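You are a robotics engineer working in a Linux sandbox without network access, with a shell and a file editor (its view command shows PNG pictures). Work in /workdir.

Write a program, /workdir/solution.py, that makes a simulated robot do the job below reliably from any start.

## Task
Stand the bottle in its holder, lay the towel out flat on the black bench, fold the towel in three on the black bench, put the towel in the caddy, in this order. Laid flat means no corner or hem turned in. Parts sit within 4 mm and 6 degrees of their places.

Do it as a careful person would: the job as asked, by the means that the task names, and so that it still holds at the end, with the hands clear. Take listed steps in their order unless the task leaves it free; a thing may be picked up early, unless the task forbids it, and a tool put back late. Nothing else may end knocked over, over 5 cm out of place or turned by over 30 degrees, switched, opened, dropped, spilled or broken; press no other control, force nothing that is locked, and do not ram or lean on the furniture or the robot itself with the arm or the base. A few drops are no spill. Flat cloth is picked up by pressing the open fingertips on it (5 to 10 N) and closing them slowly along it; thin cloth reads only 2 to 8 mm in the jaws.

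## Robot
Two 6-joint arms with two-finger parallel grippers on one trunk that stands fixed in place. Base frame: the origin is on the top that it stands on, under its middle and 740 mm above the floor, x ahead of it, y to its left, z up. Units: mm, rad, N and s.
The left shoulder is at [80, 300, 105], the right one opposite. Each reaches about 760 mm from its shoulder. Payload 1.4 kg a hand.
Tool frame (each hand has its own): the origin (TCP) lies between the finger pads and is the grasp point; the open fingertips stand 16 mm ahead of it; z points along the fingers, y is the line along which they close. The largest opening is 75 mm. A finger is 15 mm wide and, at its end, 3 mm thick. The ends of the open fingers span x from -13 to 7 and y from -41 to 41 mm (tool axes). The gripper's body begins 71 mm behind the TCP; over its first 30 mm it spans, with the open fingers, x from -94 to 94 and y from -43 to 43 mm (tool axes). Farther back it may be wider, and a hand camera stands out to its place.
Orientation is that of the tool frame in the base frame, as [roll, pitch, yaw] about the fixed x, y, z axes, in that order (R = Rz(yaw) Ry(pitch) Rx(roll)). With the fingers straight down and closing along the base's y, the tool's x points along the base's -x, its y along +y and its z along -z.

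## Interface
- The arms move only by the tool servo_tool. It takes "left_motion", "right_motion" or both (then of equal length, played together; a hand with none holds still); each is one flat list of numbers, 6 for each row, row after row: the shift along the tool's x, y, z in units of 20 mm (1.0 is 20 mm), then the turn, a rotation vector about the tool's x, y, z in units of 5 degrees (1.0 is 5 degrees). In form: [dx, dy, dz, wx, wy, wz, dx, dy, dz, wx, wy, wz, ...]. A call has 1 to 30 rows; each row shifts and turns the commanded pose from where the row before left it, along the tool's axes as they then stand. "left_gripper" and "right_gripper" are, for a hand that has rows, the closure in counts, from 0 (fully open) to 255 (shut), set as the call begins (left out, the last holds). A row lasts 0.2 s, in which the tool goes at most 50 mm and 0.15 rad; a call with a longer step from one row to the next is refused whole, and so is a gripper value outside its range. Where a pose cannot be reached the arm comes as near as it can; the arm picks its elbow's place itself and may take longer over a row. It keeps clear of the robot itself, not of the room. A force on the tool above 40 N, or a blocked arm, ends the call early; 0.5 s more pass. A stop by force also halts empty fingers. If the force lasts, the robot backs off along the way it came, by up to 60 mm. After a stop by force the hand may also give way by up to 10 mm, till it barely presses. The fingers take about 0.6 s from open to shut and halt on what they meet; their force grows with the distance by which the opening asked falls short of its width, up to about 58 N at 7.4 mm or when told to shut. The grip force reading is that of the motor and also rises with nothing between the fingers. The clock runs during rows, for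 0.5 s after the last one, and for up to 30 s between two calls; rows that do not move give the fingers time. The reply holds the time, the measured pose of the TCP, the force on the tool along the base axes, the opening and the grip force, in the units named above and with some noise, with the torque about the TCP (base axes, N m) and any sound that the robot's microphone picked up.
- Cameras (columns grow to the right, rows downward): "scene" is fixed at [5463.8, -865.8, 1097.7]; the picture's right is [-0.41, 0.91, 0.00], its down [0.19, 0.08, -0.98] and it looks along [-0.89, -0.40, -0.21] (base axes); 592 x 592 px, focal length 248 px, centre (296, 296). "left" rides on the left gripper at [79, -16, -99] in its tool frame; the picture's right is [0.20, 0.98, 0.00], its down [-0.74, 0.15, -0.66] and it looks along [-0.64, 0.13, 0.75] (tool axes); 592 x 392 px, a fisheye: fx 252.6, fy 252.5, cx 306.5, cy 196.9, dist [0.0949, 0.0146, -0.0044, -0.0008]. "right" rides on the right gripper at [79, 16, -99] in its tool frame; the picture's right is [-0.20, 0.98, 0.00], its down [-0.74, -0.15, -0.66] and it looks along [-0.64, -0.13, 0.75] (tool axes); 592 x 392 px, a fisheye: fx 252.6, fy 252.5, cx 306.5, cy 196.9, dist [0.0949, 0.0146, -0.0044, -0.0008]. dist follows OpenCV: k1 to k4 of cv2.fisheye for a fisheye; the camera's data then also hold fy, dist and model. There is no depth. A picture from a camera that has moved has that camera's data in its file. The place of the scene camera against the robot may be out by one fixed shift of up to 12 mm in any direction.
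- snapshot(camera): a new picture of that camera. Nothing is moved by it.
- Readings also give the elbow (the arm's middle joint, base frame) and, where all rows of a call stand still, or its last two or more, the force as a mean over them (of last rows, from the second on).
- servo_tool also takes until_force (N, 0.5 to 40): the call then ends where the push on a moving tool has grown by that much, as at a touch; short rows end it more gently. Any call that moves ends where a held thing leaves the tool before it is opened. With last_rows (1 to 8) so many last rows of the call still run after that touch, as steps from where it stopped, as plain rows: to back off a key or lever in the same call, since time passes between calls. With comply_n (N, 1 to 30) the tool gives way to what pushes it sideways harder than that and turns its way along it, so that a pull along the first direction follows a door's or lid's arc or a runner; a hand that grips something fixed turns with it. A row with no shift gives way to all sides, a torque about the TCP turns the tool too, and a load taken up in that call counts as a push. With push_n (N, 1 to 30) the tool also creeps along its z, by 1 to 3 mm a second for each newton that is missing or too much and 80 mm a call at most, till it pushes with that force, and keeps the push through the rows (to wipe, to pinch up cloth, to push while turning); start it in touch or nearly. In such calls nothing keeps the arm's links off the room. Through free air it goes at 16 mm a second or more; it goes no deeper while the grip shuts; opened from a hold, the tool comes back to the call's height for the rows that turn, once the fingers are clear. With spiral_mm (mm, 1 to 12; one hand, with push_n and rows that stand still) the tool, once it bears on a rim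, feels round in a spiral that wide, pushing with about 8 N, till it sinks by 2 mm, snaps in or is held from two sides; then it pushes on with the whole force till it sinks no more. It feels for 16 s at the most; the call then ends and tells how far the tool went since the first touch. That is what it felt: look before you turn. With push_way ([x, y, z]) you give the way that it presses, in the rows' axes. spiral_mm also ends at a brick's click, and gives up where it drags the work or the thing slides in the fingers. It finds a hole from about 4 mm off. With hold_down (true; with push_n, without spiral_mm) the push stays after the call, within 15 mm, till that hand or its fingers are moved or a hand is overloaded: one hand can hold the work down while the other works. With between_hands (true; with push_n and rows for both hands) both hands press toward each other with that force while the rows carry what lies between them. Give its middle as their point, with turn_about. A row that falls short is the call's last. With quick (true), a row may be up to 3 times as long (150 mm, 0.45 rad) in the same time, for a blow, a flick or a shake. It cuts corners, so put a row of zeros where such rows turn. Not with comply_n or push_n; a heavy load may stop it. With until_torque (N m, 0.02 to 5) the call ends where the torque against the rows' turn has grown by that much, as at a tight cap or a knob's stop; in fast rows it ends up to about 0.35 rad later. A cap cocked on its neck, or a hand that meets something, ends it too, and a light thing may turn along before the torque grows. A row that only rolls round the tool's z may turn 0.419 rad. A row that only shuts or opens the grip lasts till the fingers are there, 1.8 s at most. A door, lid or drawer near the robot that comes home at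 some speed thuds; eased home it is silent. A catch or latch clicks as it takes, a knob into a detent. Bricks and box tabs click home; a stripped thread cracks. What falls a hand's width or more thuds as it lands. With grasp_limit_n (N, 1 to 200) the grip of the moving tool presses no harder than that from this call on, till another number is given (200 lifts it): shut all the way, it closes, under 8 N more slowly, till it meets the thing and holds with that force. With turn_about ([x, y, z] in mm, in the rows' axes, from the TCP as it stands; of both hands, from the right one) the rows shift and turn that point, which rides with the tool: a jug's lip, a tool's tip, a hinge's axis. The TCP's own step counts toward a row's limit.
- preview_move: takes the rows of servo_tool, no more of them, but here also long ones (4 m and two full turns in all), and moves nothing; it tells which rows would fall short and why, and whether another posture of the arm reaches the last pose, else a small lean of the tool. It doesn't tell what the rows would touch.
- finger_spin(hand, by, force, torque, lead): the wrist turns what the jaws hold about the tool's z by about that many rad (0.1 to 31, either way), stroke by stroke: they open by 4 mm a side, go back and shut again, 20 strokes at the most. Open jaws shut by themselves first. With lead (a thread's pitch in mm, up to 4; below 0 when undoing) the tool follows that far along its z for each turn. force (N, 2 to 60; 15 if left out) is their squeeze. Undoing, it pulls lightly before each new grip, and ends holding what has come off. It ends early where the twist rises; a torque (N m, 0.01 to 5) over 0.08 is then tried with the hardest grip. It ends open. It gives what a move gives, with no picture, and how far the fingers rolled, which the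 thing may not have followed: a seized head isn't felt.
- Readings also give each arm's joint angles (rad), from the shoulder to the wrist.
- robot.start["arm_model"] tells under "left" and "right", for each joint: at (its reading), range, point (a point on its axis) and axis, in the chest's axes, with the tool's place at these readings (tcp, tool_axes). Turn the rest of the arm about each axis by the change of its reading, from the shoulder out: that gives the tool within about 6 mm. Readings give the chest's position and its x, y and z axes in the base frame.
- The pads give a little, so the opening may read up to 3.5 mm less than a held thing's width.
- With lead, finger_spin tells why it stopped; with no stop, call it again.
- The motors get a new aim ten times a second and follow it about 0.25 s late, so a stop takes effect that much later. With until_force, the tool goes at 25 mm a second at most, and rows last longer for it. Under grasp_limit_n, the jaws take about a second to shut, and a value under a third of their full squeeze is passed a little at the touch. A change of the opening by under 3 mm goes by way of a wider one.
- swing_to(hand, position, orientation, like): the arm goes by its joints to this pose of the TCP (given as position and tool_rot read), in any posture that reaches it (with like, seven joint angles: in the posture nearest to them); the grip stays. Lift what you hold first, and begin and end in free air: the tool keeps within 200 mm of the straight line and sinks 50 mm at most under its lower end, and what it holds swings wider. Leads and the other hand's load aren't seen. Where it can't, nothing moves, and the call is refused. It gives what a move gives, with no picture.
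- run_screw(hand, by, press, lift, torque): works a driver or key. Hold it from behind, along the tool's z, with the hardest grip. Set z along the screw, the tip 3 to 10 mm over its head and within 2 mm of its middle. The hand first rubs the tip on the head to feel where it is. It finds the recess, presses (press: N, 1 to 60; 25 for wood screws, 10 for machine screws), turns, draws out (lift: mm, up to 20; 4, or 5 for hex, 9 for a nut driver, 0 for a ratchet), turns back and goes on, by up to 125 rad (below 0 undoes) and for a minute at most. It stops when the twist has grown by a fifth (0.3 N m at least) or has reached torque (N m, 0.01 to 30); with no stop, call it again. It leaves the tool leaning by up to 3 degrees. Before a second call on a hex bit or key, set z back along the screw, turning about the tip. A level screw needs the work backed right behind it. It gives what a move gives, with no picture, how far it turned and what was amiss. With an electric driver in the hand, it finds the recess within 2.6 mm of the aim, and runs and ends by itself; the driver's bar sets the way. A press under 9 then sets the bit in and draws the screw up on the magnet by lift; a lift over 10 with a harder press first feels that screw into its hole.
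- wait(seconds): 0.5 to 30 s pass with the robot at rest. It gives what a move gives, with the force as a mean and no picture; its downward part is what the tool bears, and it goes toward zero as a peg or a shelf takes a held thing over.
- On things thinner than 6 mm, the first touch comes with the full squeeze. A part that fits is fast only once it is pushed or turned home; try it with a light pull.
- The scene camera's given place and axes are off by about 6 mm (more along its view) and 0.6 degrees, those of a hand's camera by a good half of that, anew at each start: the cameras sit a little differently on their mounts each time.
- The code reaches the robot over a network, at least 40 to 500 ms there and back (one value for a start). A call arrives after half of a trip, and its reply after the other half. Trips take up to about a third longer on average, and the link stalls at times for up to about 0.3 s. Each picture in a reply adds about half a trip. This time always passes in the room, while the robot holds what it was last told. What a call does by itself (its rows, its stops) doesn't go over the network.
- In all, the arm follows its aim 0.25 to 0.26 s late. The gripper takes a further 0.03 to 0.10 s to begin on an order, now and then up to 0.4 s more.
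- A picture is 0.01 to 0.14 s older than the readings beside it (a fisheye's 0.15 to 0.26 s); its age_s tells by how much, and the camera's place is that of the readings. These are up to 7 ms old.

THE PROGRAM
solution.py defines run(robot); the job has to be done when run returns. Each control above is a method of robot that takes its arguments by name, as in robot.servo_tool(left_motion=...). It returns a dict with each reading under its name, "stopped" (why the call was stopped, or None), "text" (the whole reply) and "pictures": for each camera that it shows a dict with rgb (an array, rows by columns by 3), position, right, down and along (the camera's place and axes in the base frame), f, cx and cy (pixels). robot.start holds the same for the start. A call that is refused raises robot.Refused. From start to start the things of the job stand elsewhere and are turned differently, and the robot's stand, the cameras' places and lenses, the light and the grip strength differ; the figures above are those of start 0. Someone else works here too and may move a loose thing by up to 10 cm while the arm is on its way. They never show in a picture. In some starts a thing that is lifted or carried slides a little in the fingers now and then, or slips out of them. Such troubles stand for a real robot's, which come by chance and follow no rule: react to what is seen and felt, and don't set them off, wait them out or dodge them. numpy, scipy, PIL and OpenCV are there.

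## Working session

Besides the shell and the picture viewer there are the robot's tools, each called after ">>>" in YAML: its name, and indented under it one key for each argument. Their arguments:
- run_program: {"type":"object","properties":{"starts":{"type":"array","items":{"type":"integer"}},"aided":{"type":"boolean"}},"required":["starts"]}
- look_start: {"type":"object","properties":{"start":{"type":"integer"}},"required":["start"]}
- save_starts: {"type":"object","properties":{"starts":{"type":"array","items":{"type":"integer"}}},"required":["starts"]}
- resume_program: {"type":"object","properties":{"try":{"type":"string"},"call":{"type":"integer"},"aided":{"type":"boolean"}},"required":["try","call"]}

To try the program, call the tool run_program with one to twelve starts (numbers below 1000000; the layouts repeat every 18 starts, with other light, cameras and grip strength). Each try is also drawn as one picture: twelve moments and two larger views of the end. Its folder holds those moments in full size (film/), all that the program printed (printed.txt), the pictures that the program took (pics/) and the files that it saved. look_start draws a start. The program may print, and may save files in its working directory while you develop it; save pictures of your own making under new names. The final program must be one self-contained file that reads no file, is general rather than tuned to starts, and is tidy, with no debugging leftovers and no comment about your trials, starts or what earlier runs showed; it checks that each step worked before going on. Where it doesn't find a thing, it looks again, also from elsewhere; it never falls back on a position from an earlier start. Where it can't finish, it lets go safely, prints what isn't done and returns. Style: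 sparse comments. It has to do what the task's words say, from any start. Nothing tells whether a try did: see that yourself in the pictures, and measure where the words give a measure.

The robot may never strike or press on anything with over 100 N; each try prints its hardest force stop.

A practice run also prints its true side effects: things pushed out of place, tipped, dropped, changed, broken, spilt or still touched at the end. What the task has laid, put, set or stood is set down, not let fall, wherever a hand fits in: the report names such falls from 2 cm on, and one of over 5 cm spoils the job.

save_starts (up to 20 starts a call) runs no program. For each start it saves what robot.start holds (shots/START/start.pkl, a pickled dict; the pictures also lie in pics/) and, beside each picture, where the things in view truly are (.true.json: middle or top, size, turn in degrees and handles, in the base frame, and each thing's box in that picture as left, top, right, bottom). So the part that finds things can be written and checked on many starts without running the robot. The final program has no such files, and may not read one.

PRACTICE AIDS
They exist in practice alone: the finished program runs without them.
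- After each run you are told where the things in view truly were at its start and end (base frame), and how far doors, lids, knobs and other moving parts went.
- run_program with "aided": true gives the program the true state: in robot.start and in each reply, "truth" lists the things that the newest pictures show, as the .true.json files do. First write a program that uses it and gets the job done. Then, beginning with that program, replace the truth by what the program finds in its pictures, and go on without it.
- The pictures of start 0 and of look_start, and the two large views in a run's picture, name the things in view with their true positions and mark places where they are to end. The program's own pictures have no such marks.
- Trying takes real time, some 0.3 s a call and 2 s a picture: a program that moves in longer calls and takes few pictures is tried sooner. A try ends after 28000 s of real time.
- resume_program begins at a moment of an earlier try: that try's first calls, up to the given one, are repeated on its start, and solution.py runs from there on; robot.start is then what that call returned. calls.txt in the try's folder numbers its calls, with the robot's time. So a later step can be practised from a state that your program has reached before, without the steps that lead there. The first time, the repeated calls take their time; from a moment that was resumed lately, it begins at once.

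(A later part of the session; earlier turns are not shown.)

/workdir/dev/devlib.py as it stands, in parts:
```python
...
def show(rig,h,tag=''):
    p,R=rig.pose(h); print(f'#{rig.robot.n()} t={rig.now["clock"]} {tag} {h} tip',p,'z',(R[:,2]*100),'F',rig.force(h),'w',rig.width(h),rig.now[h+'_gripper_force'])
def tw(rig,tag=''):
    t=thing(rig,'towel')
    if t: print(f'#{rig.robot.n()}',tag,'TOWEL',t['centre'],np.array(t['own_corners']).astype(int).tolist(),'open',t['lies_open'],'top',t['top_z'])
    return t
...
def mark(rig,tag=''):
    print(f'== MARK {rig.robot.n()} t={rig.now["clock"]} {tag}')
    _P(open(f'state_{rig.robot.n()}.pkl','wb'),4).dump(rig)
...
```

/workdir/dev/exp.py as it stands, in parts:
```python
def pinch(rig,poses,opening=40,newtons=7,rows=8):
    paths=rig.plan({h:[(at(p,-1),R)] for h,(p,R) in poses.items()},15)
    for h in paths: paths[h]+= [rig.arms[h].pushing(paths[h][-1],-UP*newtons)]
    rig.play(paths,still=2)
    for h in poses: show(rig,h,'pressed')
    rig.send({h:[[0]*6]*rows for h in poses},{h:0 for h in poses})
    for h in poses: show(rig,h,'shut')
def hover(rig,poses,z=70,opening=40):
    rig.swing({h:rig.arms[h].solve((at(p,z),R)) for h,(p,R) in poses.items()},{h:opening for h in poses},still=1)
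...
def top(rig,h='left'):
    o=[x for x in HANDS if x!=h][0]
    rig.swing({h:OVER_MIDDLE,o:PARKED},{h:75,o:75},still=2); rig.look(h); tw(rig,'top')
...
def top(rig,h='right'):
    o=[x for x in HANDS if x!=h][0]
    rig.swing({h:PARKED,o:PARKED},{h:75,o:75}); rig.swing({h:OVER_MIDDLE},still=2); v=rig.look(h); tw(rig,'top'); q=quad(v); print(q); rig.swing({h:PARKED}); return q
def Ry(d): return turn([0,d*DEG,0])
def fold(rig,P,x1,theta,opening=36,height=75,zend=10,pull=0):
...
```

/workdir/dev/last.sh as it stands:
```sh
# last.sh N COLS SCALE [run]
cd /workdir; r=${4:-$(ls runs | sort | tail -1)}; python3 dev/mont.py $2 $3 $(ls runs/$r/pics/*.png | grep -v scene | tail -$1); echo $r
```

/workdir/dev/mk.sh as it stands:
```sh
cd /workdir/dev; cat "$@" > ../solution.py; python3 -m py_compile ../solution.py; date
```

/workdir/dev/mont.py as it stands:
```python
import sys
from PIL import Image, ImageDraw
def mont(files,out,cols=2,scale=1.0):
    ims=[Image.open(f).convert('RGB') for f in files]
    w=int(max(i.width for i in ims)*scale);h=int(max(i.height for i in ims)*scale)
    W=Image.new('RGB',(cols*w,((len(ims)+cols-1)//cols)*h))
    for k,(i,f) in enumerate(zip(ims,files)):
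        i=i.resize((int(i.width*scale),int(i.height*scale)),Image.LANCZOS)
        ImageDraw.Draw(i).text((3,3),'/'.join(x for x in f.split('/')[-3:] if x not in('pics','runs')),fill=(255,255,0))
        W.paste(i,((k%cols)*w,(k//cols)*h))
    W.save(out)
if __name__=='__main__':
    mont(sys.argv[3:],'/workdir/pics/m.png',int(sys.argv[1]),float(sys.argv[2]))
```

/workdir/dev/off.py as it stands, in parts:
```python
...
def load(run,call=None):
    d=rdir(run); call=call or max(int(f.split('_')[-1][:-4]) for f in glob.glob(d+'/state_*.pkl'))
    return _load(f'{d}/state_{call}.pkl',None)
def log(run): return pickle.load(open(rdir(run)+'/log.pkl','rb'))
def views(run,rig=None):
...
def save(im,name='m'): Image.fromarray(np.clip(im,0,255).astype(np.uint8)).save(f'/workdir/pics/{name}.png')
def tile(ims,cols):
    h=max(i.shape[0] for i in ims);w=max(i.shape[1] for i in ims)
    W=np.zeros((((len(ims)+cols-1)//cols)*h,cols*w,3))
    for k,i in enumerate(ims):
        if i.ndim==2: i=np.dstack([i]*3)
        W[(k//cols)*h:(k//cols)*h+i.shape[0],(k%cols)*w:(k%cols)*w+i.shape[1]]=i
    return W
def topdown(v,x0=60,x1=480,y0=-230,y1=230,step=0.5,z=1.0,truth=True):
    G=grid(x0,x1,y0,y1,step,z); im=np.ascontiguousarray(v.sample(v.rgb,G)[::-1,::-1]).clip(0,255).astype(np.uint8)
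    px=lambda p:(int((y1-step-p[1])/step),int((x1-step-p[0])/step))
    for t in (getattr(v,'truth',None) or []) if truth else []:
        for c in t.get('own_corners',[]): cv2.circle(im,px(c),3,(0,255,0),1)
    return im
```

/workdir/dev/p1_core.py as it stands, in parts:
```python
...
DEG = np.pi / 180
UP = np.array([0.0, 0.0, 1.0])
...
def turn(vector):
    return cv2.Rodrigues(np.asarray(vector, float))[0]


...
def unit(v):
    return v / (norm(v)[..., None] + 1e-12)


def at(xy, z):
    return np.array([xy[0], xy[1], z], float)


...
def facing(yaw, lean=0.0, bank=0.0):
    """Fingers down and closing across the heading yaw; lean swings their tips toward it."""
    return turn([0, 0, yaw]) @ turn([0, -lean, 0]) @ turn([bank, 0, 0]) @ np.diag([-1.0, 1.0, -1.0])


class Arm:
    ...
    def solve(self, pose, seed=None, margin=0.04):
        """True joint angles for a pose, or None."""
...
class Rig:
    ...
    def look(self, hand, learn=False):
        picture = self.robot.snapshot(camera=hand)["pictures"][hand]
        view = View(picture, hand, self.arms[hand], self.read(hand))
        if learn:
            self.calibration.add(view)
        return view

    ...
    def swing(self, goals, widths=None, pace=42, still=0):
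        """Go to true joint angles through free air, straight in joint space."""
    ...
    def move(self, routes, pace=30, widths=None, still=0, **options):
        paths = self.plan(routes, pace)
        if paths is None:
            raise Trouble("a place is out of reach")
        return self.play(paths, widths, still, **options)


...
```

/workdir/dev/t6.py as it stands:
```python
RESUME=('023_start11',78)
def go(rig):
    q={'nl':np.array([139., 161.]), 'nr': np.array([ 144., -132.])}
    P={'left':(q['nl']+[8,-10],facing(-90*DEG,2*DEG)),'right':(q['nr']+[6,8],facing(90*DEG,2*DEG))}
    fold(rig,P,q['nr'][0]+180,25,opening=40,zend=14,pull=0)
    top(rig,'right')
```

View /workdir/pics/m.png

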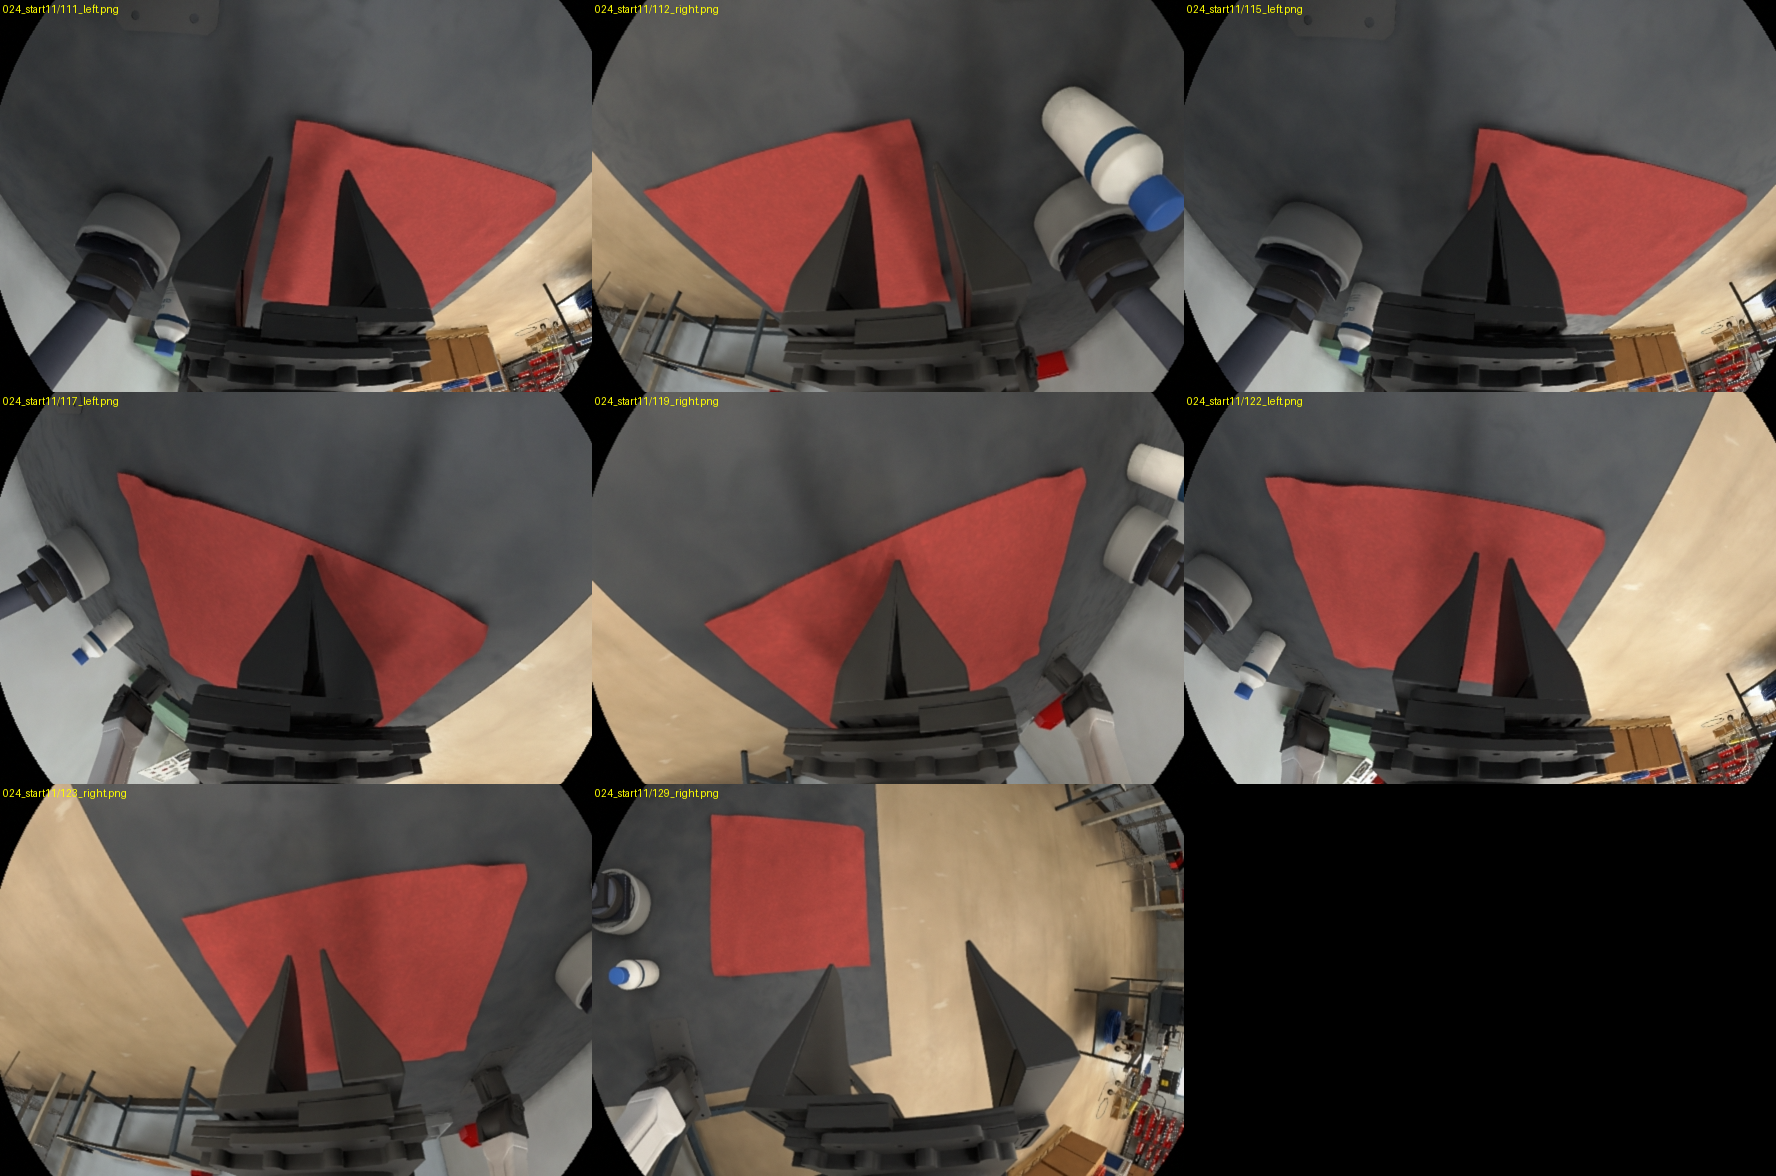

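```bash
cd /workdir/dev; sed -i 's/,2\*DEG))/,7*DEG))/g' t6.py; sh mk.sh p1_core.py devlib.py exp.py t6.py
```

```text
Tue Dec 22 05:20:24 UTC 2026
```

>>> resume_program:
  try: "023_start11"
  call: 78
  aided: true

```text
start 11: the program ran to its end; ended at 172 s after 17 calls; force stops 0; side effects: none; picture: runs/025_start11/film.png
truly, at the start (base frame, mm): towel middle [300.0, 84.0, 14.0], its own corners [[340.0, 62.0, 1.0], [380.0, 117.0, 1.0], [195.0, 112.0, 1.0], [205.0, -46.0, 1.0]], 36% lying open; black bench top [125.0, 300.0, 0.0], turned 90.0 degrees; caddy top [265.0, 600.0, 4.0], turned 90.0 degrees; caddy middle [265.0, 630.0, 21.0], turned 90.0 degrees
truly, at the end (base frame, mm): lens cleaner bottle middle [37.0, -118.0, 53.0], turned -120.0 degrees; towel middle [334.0, 6.0, 2.0], its own corners [[429.0, -146.0, 3.0], [429.0, 146.0, 1.0], [367.0, 153.0, 2.0], [359.0, -136.0, 13.0]], 60% lying open; black bench top [125.0, 300.0, 0.0], turned 90.0 degrees; caddy top [265.0, 600.0, 4.0], turned 90.0 degrees
#82 t=150.3 pressed left tip [146.  151.3   0.2] z [ -0.2 -12.1 -99.3] F [ 0.1 -0.8  8.5] w 39.2 0.3
#82 t=150.3 pressed right tip [ 151.8 -123.8    2.4] z [  0.5  12.5 -99.2] F [-0.7 -0.4 10.5] w 39.5 0.1
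#83 t=152.9 shut left tip [148.1 151.2   0.3] z [  0.9 -12.  -99.3] F [0.  1.4 7.1] w 1.6 59.9
#83 t=152.9 shut right tip [ 157.  -122.5    2.2] z [  3.1  12.6 -99.2] F [ 0.  -1.5 10.7] w 1.9 59.9
#84 pinched TOWEL [289.0, 9.0, 2.0] [[433, -142, 3], [431, 150, 1], [164, 157, 12], [168, -133, 3]] open 0.94 top 14.0
== MARK 85 t=157.4 
#85 t=157.4 over left tip [325.2 150.8  14.4] z [-40.  -12.  -90.8] F [-5.   0.9 -0.1] w 1.5 59.9
#86 t=157.4 over right tip [ 326.2 -123.1   13.4] z [-40.1  12.1 -90.8] F [-4.8 -2.7 -0.8] w 1.9 60.0
#87 over TOWEL [333.0, 6.0, 4.0] [[429, -146, 3], [429, 146, 1], [346, 153, 26], [338, -136, 14]] open 0.6 top 28.0
#91 released TOWEL [334.0, 6.0, 2.0] [[429, -146, 3], [429, 146, 1], [367, 153, 2], [359, -136, 13]] open 0.6 top 18.0
#94 top TOWEL [334.0, 6.0, 2.0] [[429, -146, 3], [429, 146, 1], [367, 153, 2], [359, -136, 13]] open 0.6 top 18.0
{'nl': array([243., 165.]), 'nr': array([ 248., -136.]), 'fl': array([417., 153.]), 'fr': array([ 419., -136.])}
== MARK 95 t=171.7 end
real time in calls 74
```

```bash
cd /workdir; sh dev/last.sh 6 3 1.0
```

```text
025_start11
```

View /workdir/pics/m.png

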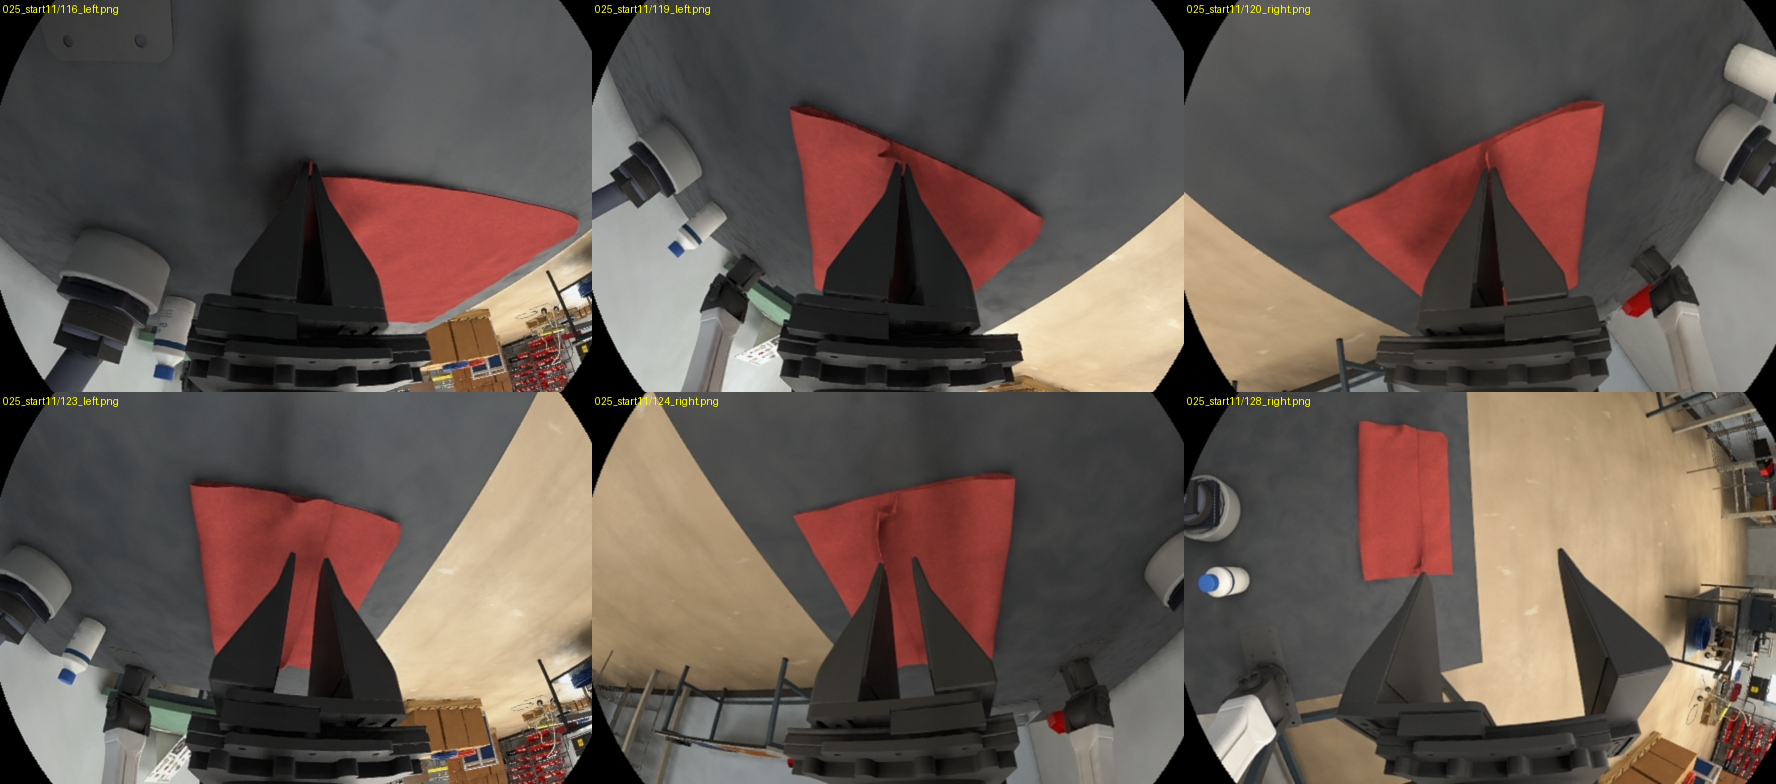

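```bash
cd /workdir/dev; cat > t6.py <<'EOF'
RESUME=('023_start11',78)
def go(rig):
    q={'nl':np.array([139., 161.]), 'nr': np.array([ 144., -132.])}
    P={'left':(q['nl']+[8,-10],facing(-90*DEG,7*DEG)),'right':(q['nr']+[6,8],facing(90*DEG,7*DEG))}
    fold(rig,P,286,20,opening=40,zend=14,pull=0,height=65)
    q=top(rig,'right'); mark(rig)
    P={'left':(q['fl']+[-6,-8],facing(-90*DEG,7*DEG)),'right':(q['fr']+[-7,9],facing(90*DEG,7*DEG))}
    fold(rig,P,(q['nl'][0]+q['nr'][0])/2+46,-40,opening=40,zend=18,pull=0,height=65)
    q=top(rig,'right')
EOF
sh mk.sh p1_core.py devlib.py exp.py t6.py
```

```text
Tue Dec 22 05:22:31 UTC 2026
```

>>> resume_program:
  try: "023_start11"
  call: 78
  aided: true

```text
start 11: the program ran to its end; ended at 197 s after 34 calls; force stops 0; side effects: none; picture: runs/026_start11/film.png
truly, at the start (base frame, mm): towel middle [300.0, 84.0, 14.0], its own corners [[340.0, 62.0, 1.0], [380.0, 117.0, 1.0], [195.0, 112.0, 1.0], [205.0, -46.0, 1.0]], 36% lying open; black bench top [125.0, 300.0, 0.0], turned 90.0 degrees; caddy top [265.0, 600.0, 4.0], turned 90.0 degrees; caddy middle [265.0, 630.0, 21.0], turned 90.0 degrees
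truly, at the end (base frame, mm): lens cleaner bottle middle [37.0, -118.0, 53.0], turned -120.0 degrees; towel middle [302.0, 6.0, 4.0], its own corners [[267.0, -138.0, 8.0], [276.0, 141.0, 17.0], [339.0, 154.0, 3.0], [331.0, -135.0, 12.0]], 36% lying open; black bench top [125.0, 300.0, 0.0], turned 90.0 degrees; caddy top [265.0, 600.0, 4.0], turned 90.0 degrees
#82 t=150.1 pressed left tip [145.8 151.8  -0. ] z [  0.2 -12.1 -99.3] F [ 0.2 -0.9  8.5] w 39.2 0.3
#82 t=150.1 pressed right tip [ 152.  -123.7    2.3] z [  0.7  12.3 -99.2] F [-1.3 -1.3 10.4] w 39.5 0.1
#83 t=152.7 shut left tip [147.6 152.   -0. ] z [  0.5 -12.2 -99.2] F [-0.6  2.4  6.8] w 1.5 59.9
#83 t=152.7 shut right tip [ 156.6 -122.3    2. ] z [  2.8  12.5 -99.2] F [-0.1 -1.6 10.8] w 1.9 59.9
#84 pinched TOWEL [288.0, 9.0, 2.0] [[433, -141, 3], [429, 151, 1], [163, 157, 12], [168, -133, 3]] open 0.95 top 14.0
== MARK 85 t=157.2 
#85 t=157.2 over left tip [285.  150.9  15.3] z [-32.7 -11.6 -93.8] F [-4.6  0.7  0.4] w 1.5 59.9
#86 t=157.2 over right tip [ 286.9 -122.2   15.8] z [-32.8  12.4 -93.7] F [-3.  -1.8  0.5] w 1.9 60.0
#87 over TOWEL [319.0, 7.0, 4.0] [[431, -143, 3], [428, 148, 1], [305, 153, 27], [299, -135, 16]] open 0.66 top 30.0
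#91 released TOWEL [322.0, 7.0, 2.0] [[431, -143, 3], [428, 148, 1], [332, 154, 2], [328, -135, 12]] open 0.66 top 16.0
#94 top TOWEL [322.0, 7.0, 2.0] [[431, -143, 3], [428, 148, 1], [332, 154, 2], [328, -135, 12]] open 0.66 top 16.0
{'nl': array([225., 163.]), 'nr': array([ 229., -136.]), 'fl': array([415., 155.]), 'fr': array([ 419., -134.])}
== MARK 95 t=170.9 
#99 t=176.3 pressed left tip [406.7 148.1  -2. ] z [ -0.9 -11.7 -99.3] F [ 3.5 -0.8  7. ] w 40.4 0.1
#99 t=176.3 pressed right tip [ 411.8 -125.5   -0.7] z [  0.3  11.7 -99.3] F [ 1.4 -0.7  7.8] w 40.1 0.1
#100 t=178.7 shut left tip [404.4 149.2  -2.2] z [ -1.8 -11.3 -99.3] F [1.2 0.3 7.3] w 1.5 60.2
#100 t=178.7 shut right tip [ 405.5 -126.1   -0.7] z [ -2.4  11.9 -99.3] F [-0.4 -1.4  7.8] w 1.5 59.7
#101 pinched TOWEL [329.0, 5.0, 3.0] [[417, -143, 5], [421, 142, 1], [340, 153, 3], [339, -136, 12]] open 0.62 top 15.0
== MARK 102 t=183.2 
#102 t=183.2 over left tip [270.2 147.3  18.6] z [ 62.8 -12.1 -76.9] F [ 0.3 -0.1  1.7] w 1.5 60.0
#103 t=183.2 over right tip [ 272.1 -123.6   18.4] z [ 62.8  12.6 -76.8] F [-0.1  0.8  1.6] w 1.5 60.0
#104 over TOWEL [301.0, 7.0, 5.0] [[280, -136, 20], [286, 140, 20], [339, 154, 3], [325, -133, 16]] open 0.36 top 28.0
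#108 released TOWEL [302.0, 6.0, 4.0] [[267, -138, 8], [276, 141, 17], [339, 154, 3], [331, -135, 12]] open 0.36 top 22.0
#111 top TOWEL [302.0, 6.0, 4.0] [[267, -138, 8], [276, 141, 17], [339, 154, 3], [331, -135, 12]] open 0.36 top 22.0
{'nl': array([233., 162.]), 'nr': array([ 239., -137.]), 'fl': array([333., 163.]), 'fr': array([ 333., -136.])}
== MARK 112 t=197.3 end
real time in calls 130
```

```bash
cd /workdir; sh dev/last.sh 9 3 1.0
```

```text
026_start11
```

View /workdir/pics/m.png

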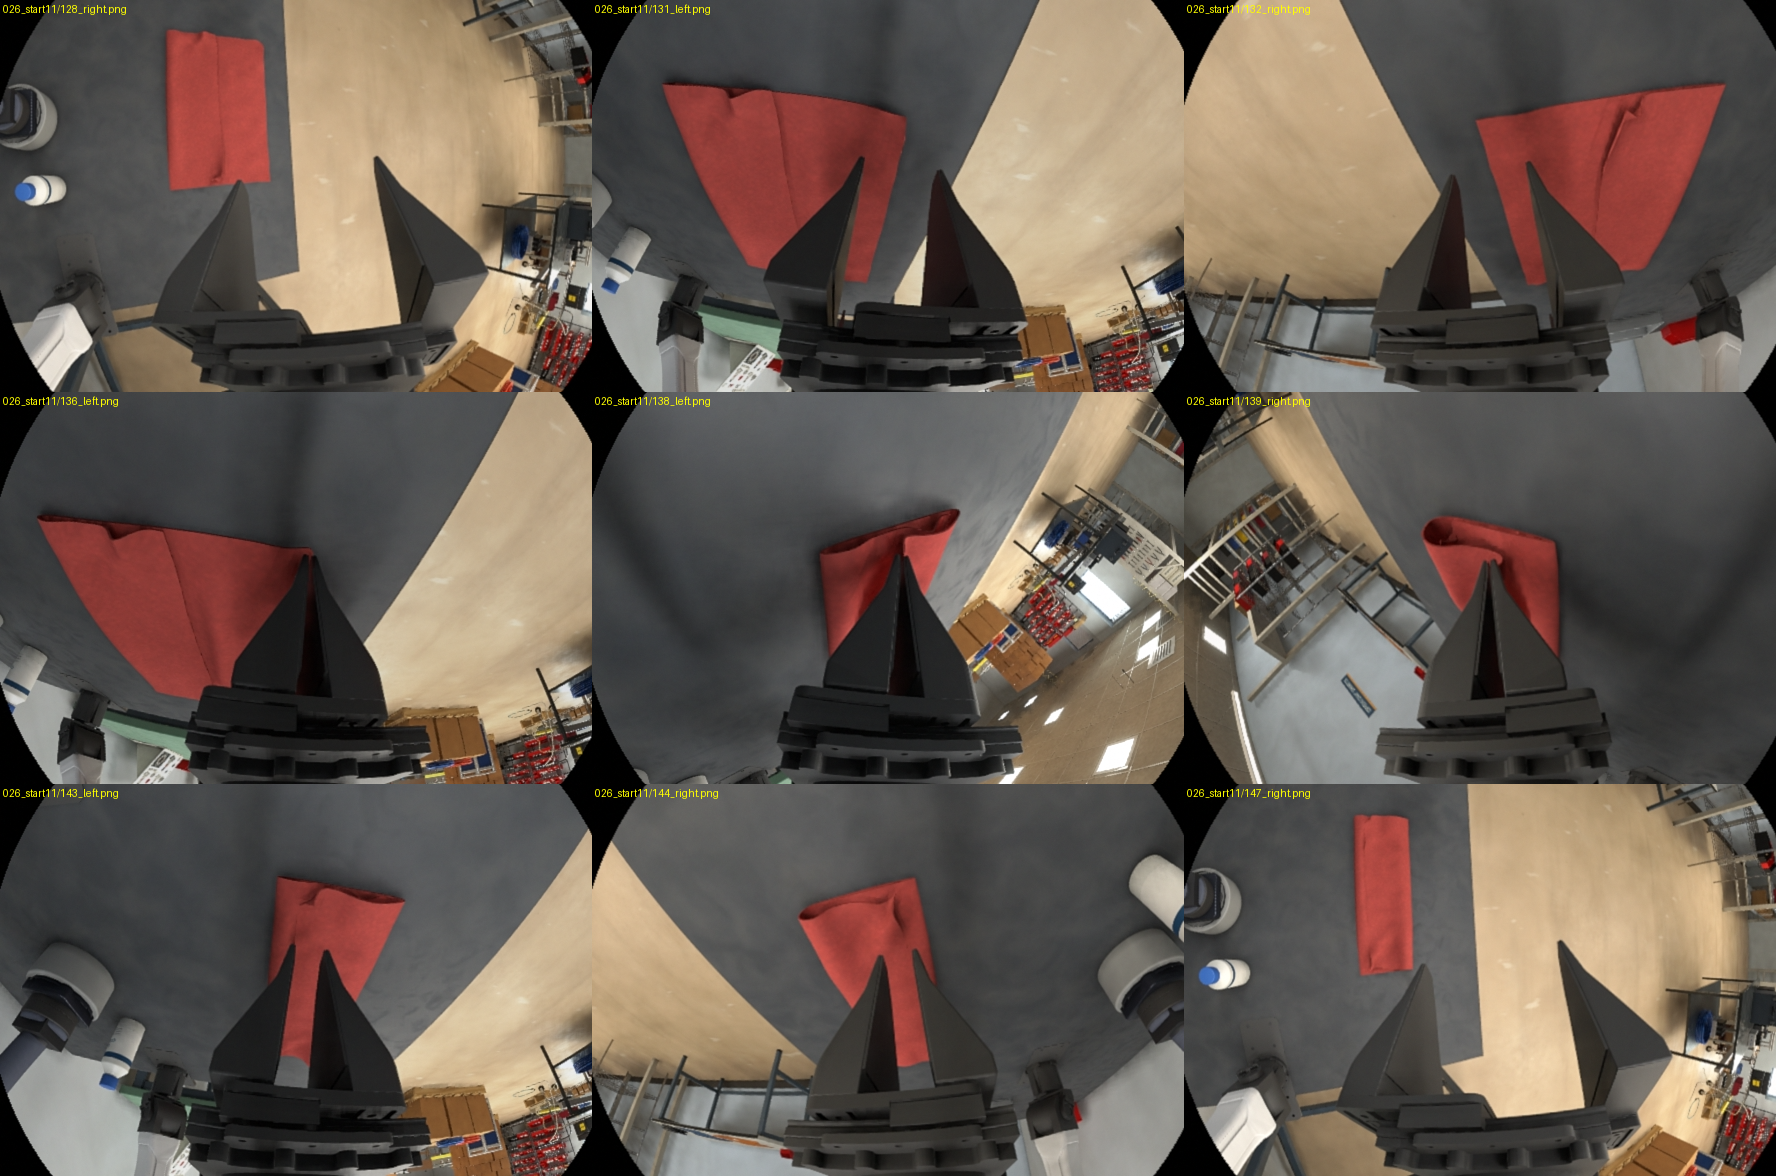

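```bash
cd /workdir/dev; cat > t6.py <<'EOF'
RESUME=('026_start11',112)
def go(rig):
    h='left'; o='right'; R=facing(-90*DEG); p=(286,13)
    P={h:(p,R)}
    rig.swing({o:rig.arms[o].solve((at((420,-230),110),facing(60*DEG,35*DEG)))})
    hover(rig,P,60,60); pinch(rig,P); rig.look(h); rig.look(o); tw(rig)
    for z in (60,120,170):
        rig.move({h:[(at(p,z),facing(-90*DEG,(z>100)*z/8*DEG))]},still=2); show(rig,h); rig.look(o); tw(rig)
    rig.look(h)
EOF
sh mk.sh p1_core.py devlib.py exp.py t6.py
```

```text
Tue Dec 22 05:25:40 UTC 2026
```

>>> resume_program:
  try: "026_start11"
  call: 112
  aided: true

```text
start 11: the program ran to its end; ended at 215 s after 13 calls; force stops 0; side effects: care towel is still touched; picture: runs/027_start11/film.png
truly, at the start (base frame, mm): towel middle [300.0, 84.0, 14.0], its own corners [[340.0, 62.0, 1.0], [380.0, 117.0, 1.0], [195.0, 112.0, 1.0], [205.0, -46.0, 1.0]], 36% lying open; black bench top [125.0, 300.0, 0.0], turned 90.0 degrees; caddy top [265.0, 600.0, 4.0], turned 90.0 degrees; caddy middle [265.0, 630.0, 21.0], turned 90.0 degrees
truly, at the end (base frame, mm): lens cleaner bottle middle [37.0, -118.0, 53.0], turned -120.0 degrees; towel middle [298.0, 3.0, 81.0], its own corners [[299.0, -59.0, 79.0], [271.0, 44.0, 57.0], [350.0, 76.0, 27.0], [348.0, -9.0, 67.0]], 14% lying open; black bench top [125.0, 300.0, 0.0], turned 90.0 degrees; caddy top [265.0, 600.0, 4.0], turned 90.0 degrees
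#115 t=206.4 pressed left tip [286.2  12.1  -0.9] z [  -0.3   -0.5 -100. ] F [ 1.  -1.2  8. ] w 60.0 0.1
#116 t=209.8 shut left tip [286.2  12.8  -1. ] z [  -0.1   -0.4 -100. ] F [-1.   1.3  6.9] w 8.0 52.5
#118  TOWEL [302.0, 7.0, 5.0] [[265, -134, 6], [278, 138, 17], [344, 148, 3], [330, -131, 13]] open 0.32 top 23.0
#119 t=211.6  left tip [285.7  13.9  52.3] z [  -1.1    1.9 -100. ] F [ 0.   0.  -2.6] w 7.9 50.6
#120  TOWEL [298.0, 8.0, 16.0] [[262, -110, 5], [276, 123, 16], [344, 141, 8], [327, -123, 17]] open 0.31 top 69.0
#121 t=213.3  left tip [286.6  12.8 116.7] z [ -0.6 -24.7 -96.9] F [ 0.3 -0.4 -0.8] w 7.9 51.2
#122  TOWEL [299.0, 11.0, 44.0] [[294, -63, 30], [277, 74, 20], [351, 97, 23], [359, -29, 32]] open 0.21 top 141.0
#123 t=214.8  left tip [286.6  12.5 163. ] z [ -0.5 -34.4 -93.9] F [-0.3  0.5 -1.9] w 7.9 51.1
#124  TOWEL [299.0, 2.0, 82.0] [[300, -60, 79], [273, 42, 57], [350, 76, 27], [351, -15, 68]] open 0.15 top 190.0
== MARK 125 t=214.8 end
real time in calls 66
```

```bash
cd /workdir; sh dev/last.sh 6 3 1.0
```

```text
027_start11
```

View /workdir/pics/m.png

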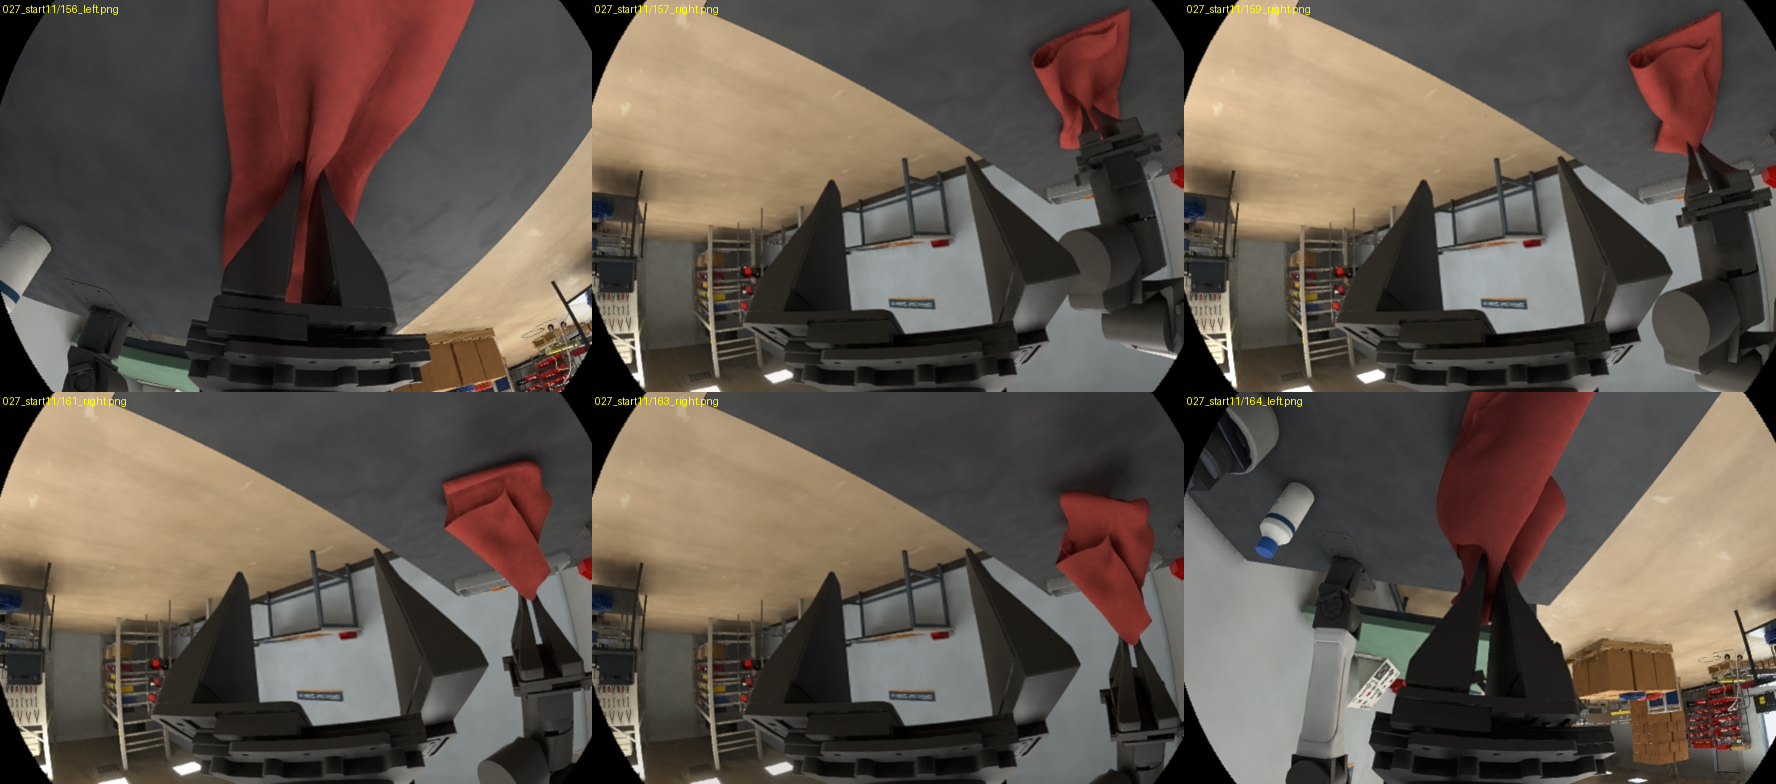

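```bash
cd /workdir/dev; cat >> exp.py <<'EOF'
def eased(rig,h,p,R):
    out=unit(at(p[:2]-rig.arms[h].base,0)); ax=np.cross(out,UP)
    for l in range(0,80,3):
        S=turn(ax*l*DEG)@R
        if rig.arms[h].solve((p,S),margin=0.08) is not None: return (p,S)
    print('no way',p)
EOF
cat > t6.py <<'EOF'
RESUME=('026_start11',112)
def go(rig):
    h='left'; o='right'; R=facing(0); p=np.array((284,150.))
    P={h:(p,R)}
    rig.swing({o:rig.arms[o].solve((at((400,-130),130),facing(60*DEG,35*DEG)))})
    hover(rig,P,60,50); pinch(rig,P); rig.look(h); rig.look(o); tw(rig)
    E=lambda x,y,z,R: eased(rig,h,np.array([x,y,z],float),R)
    Rx=lambda d: turn([d*DEG,0,0])
    route=[E(284,135,60,R),E(300,90,180,Rx(-25)@R),E(330,60,300,Rx(-45)@R),E(350,100,345,Rx(-45)@R)]
    for r in route: print(r[0],r[1][:,2]*100)
    rig.move({h:route},still=2); show(rig,h); rig.look(o); rig.look(h); tw(rig); mark(rig)
    R=facing(90*DEG)
    route=[E(430,300,345,Ry(-50)@facing(45*DEG)),E(400,600,345,Ry(-58)@R)]
    for r in route: print(r[0],r[1][:,2]*100)
    rig.move({h:route},still=4); show(rig,h); rig.look(o); rig.look(h); tw(rig); mark(rig)
EOF
sh mk.sh p1_core.py devlib.py exp.py t6.py
```

```text
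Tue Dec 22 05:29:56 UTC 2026
```

>>> resume_program:
  try: "026_start11"
  call: 112
  aided: true

```text
start 11: the program ran to its end; ended at 218 s after 12 calls; force stops 0; side effects: care towel is still touched; picture: runs/028_start11/film.png
truly, at the start (base frame, mm): towel middle [300.0, 84.0, 14.0], its own corners [[340.0, 62.0, 1.0], [380.0, 117.0, 1.0], [195.0, 112.0, 1.0], [205.0, -46.0, 1.0]], 36% lying open; black bench top [125.0, 300.0, 0.0], turned 90.0 degrees; caddy top [265.0, 600.0, 4.0], turned 90.0 degrees; caddy middle [265.0, 630.0, 21.0], turned 90.0 degrees
truly, at the end (base frame, mm): towel middle [423.0, 591.0, 227.0], its own corners [[448.0, 530.0, 96.0], [398.0, 582.0, 353.0], [400.0, 623.0, 335.0], [443.0, 607.0, 82.0]], 9% lying open; black bench top [125.0, 300.0, 0.0], turned 90.0 degrees; caddy top [265.0, 600.0, 4.0], turned 90.0 degrees; caddy middle [265.0, 630.0, 21.0], turned 90.0 degrees
#115 t=204.8 pressed left tip [284.6 149.8  -0.8] z [   0.5    0.  -100. ] F [ 1.1 -0.3  8.1] w 49.7 0.3
#116 t=207.4 shut left tip [284.  146.1  -0.7] z [   0.3   -1.4 -100. ] F [-0.6  0.9  6.1] w 3.3 59.6
#118  TOWEL [300.0, 24.0, 4.0] [[264, -119, 8], [286, 149, 22], [329, 163, 12], [328, -116, 12]] open 0.35 top 24.0
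[284. 135.  60.] [   0.    0. -100.]
[300.  90. 180.] [  0.  -42.3 -90.6]
[330.  60. 300.] [  5.3 -75.5 -65.4]
[350. 100. 345.] [ 18.7 -83.6 -51.6]
#119 t=211.8  left tip [352.1 102.  339.1] z [ 18.6 -82.2 -53.9] F [-1.  -1.8 -1.9] w 3.3 59.9
#121  TOWEL [379.0, 86.0, 221.0] [[338, 60, 86], [350, 114, 342], [396, 117, 335], [411, 53, 82]] open 0.1 top 355.0
== MARK 121 t=211.8 
[430. 300. 345.] [ 76.6   0.  -64.3]
[400. 600. 345.] [ 84.8   0.  -53. ]
#122 t=217.5  left tip [399.8 600.4 346.6] z [ 84.9   1.3 -52.8] F [-0.2 -3.8 -2.8] w 3.0 60.8
#124  TOWEL [423.0, 591.0, 227.0] [[442, 531, 96], [398, 582, 353], [400, 623, 335], [444, 605, 83]] open 0.09 top 360.0
== MARK 124 t=217.5 
== MARK 124 t=217.5 end
real time in calls 61
```

```bash
cd /workdir; sh dev/last.sh 6 3 1.0
```

```text
028_start11
```

View /workdir/pics/m.png

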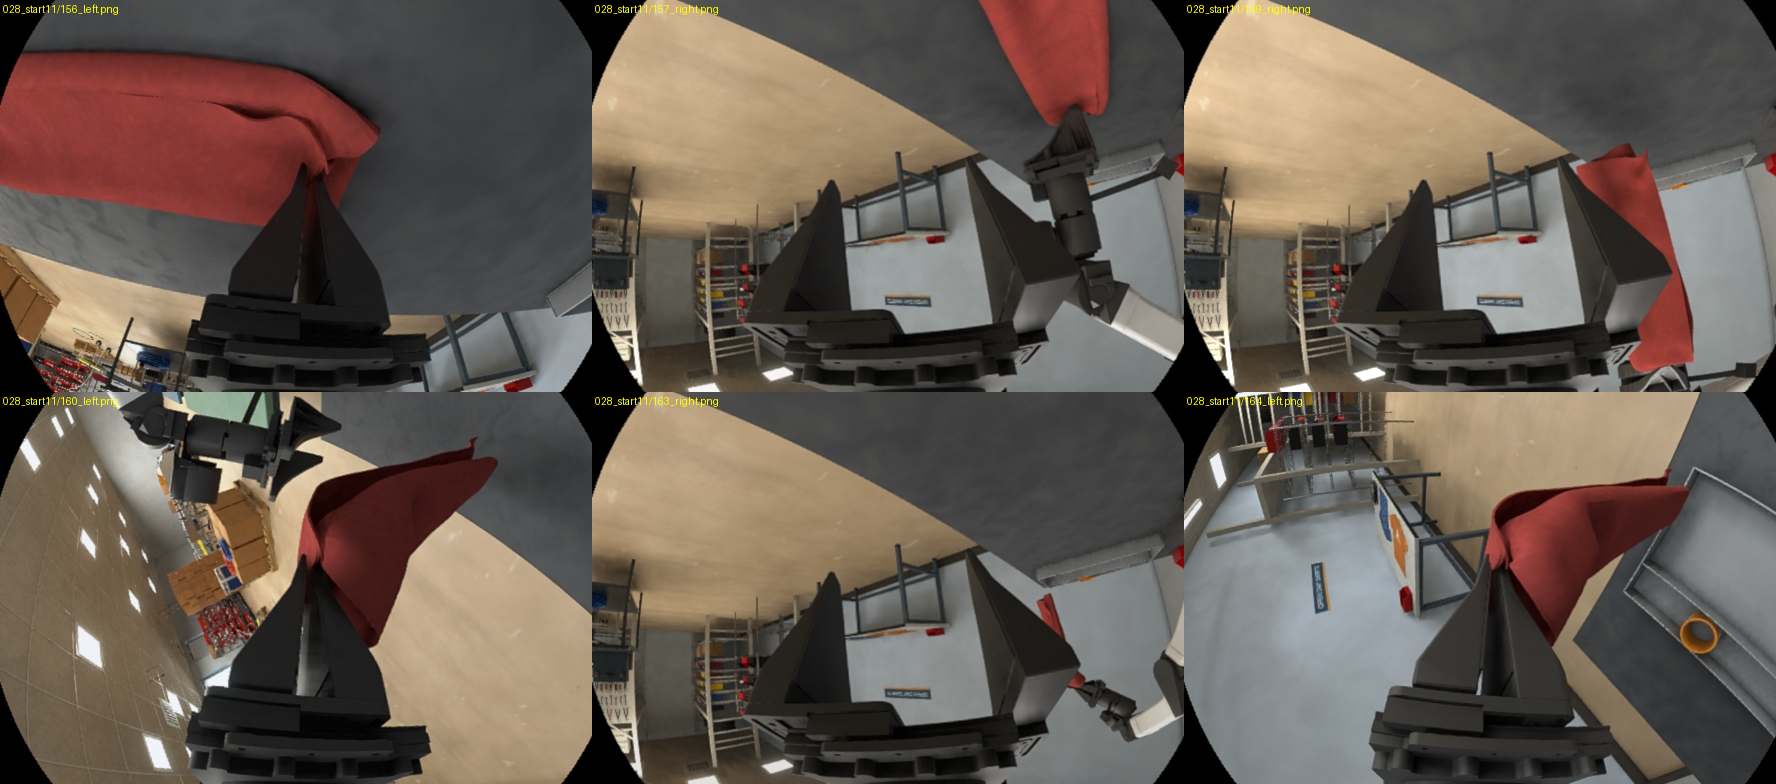

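```bash
cd /workdir/dev; python3 - <<'EOF'
from off import *
ims=[]
for s,k in ((11,8),(4,8),(2,1),(6,8),(3,8),(5,1)):
    rig=load(f'007_start{s}'); v=rig.views[k]
    t=[t for _,_,r in log(f'007_start{s}') for t in r.get('truth') or [] if t['name']=='caddy' and 'centre' in t][0]; c=t['centre']
    im=topdown(v,c[0]-220,c[0]+220,c[1]-160,c[1]+160,0.6,42)
    cv2.rectangle(im,(int(50/.6),int(45/.6)),(int(270/.6),int(395/.6)),(0,255,0),1)
    ims.append(im); print(v.eye)
save(tile(ims,3))
EOF
```

```text
[203.3 525.9 498.1]
[209.  528.3 515.3]
[ 203.5 -533.3  511. ]
[215.3 531.6 515.1]
[214.3 538.  516.3]
[ 196.4 -526.   496.7]
```

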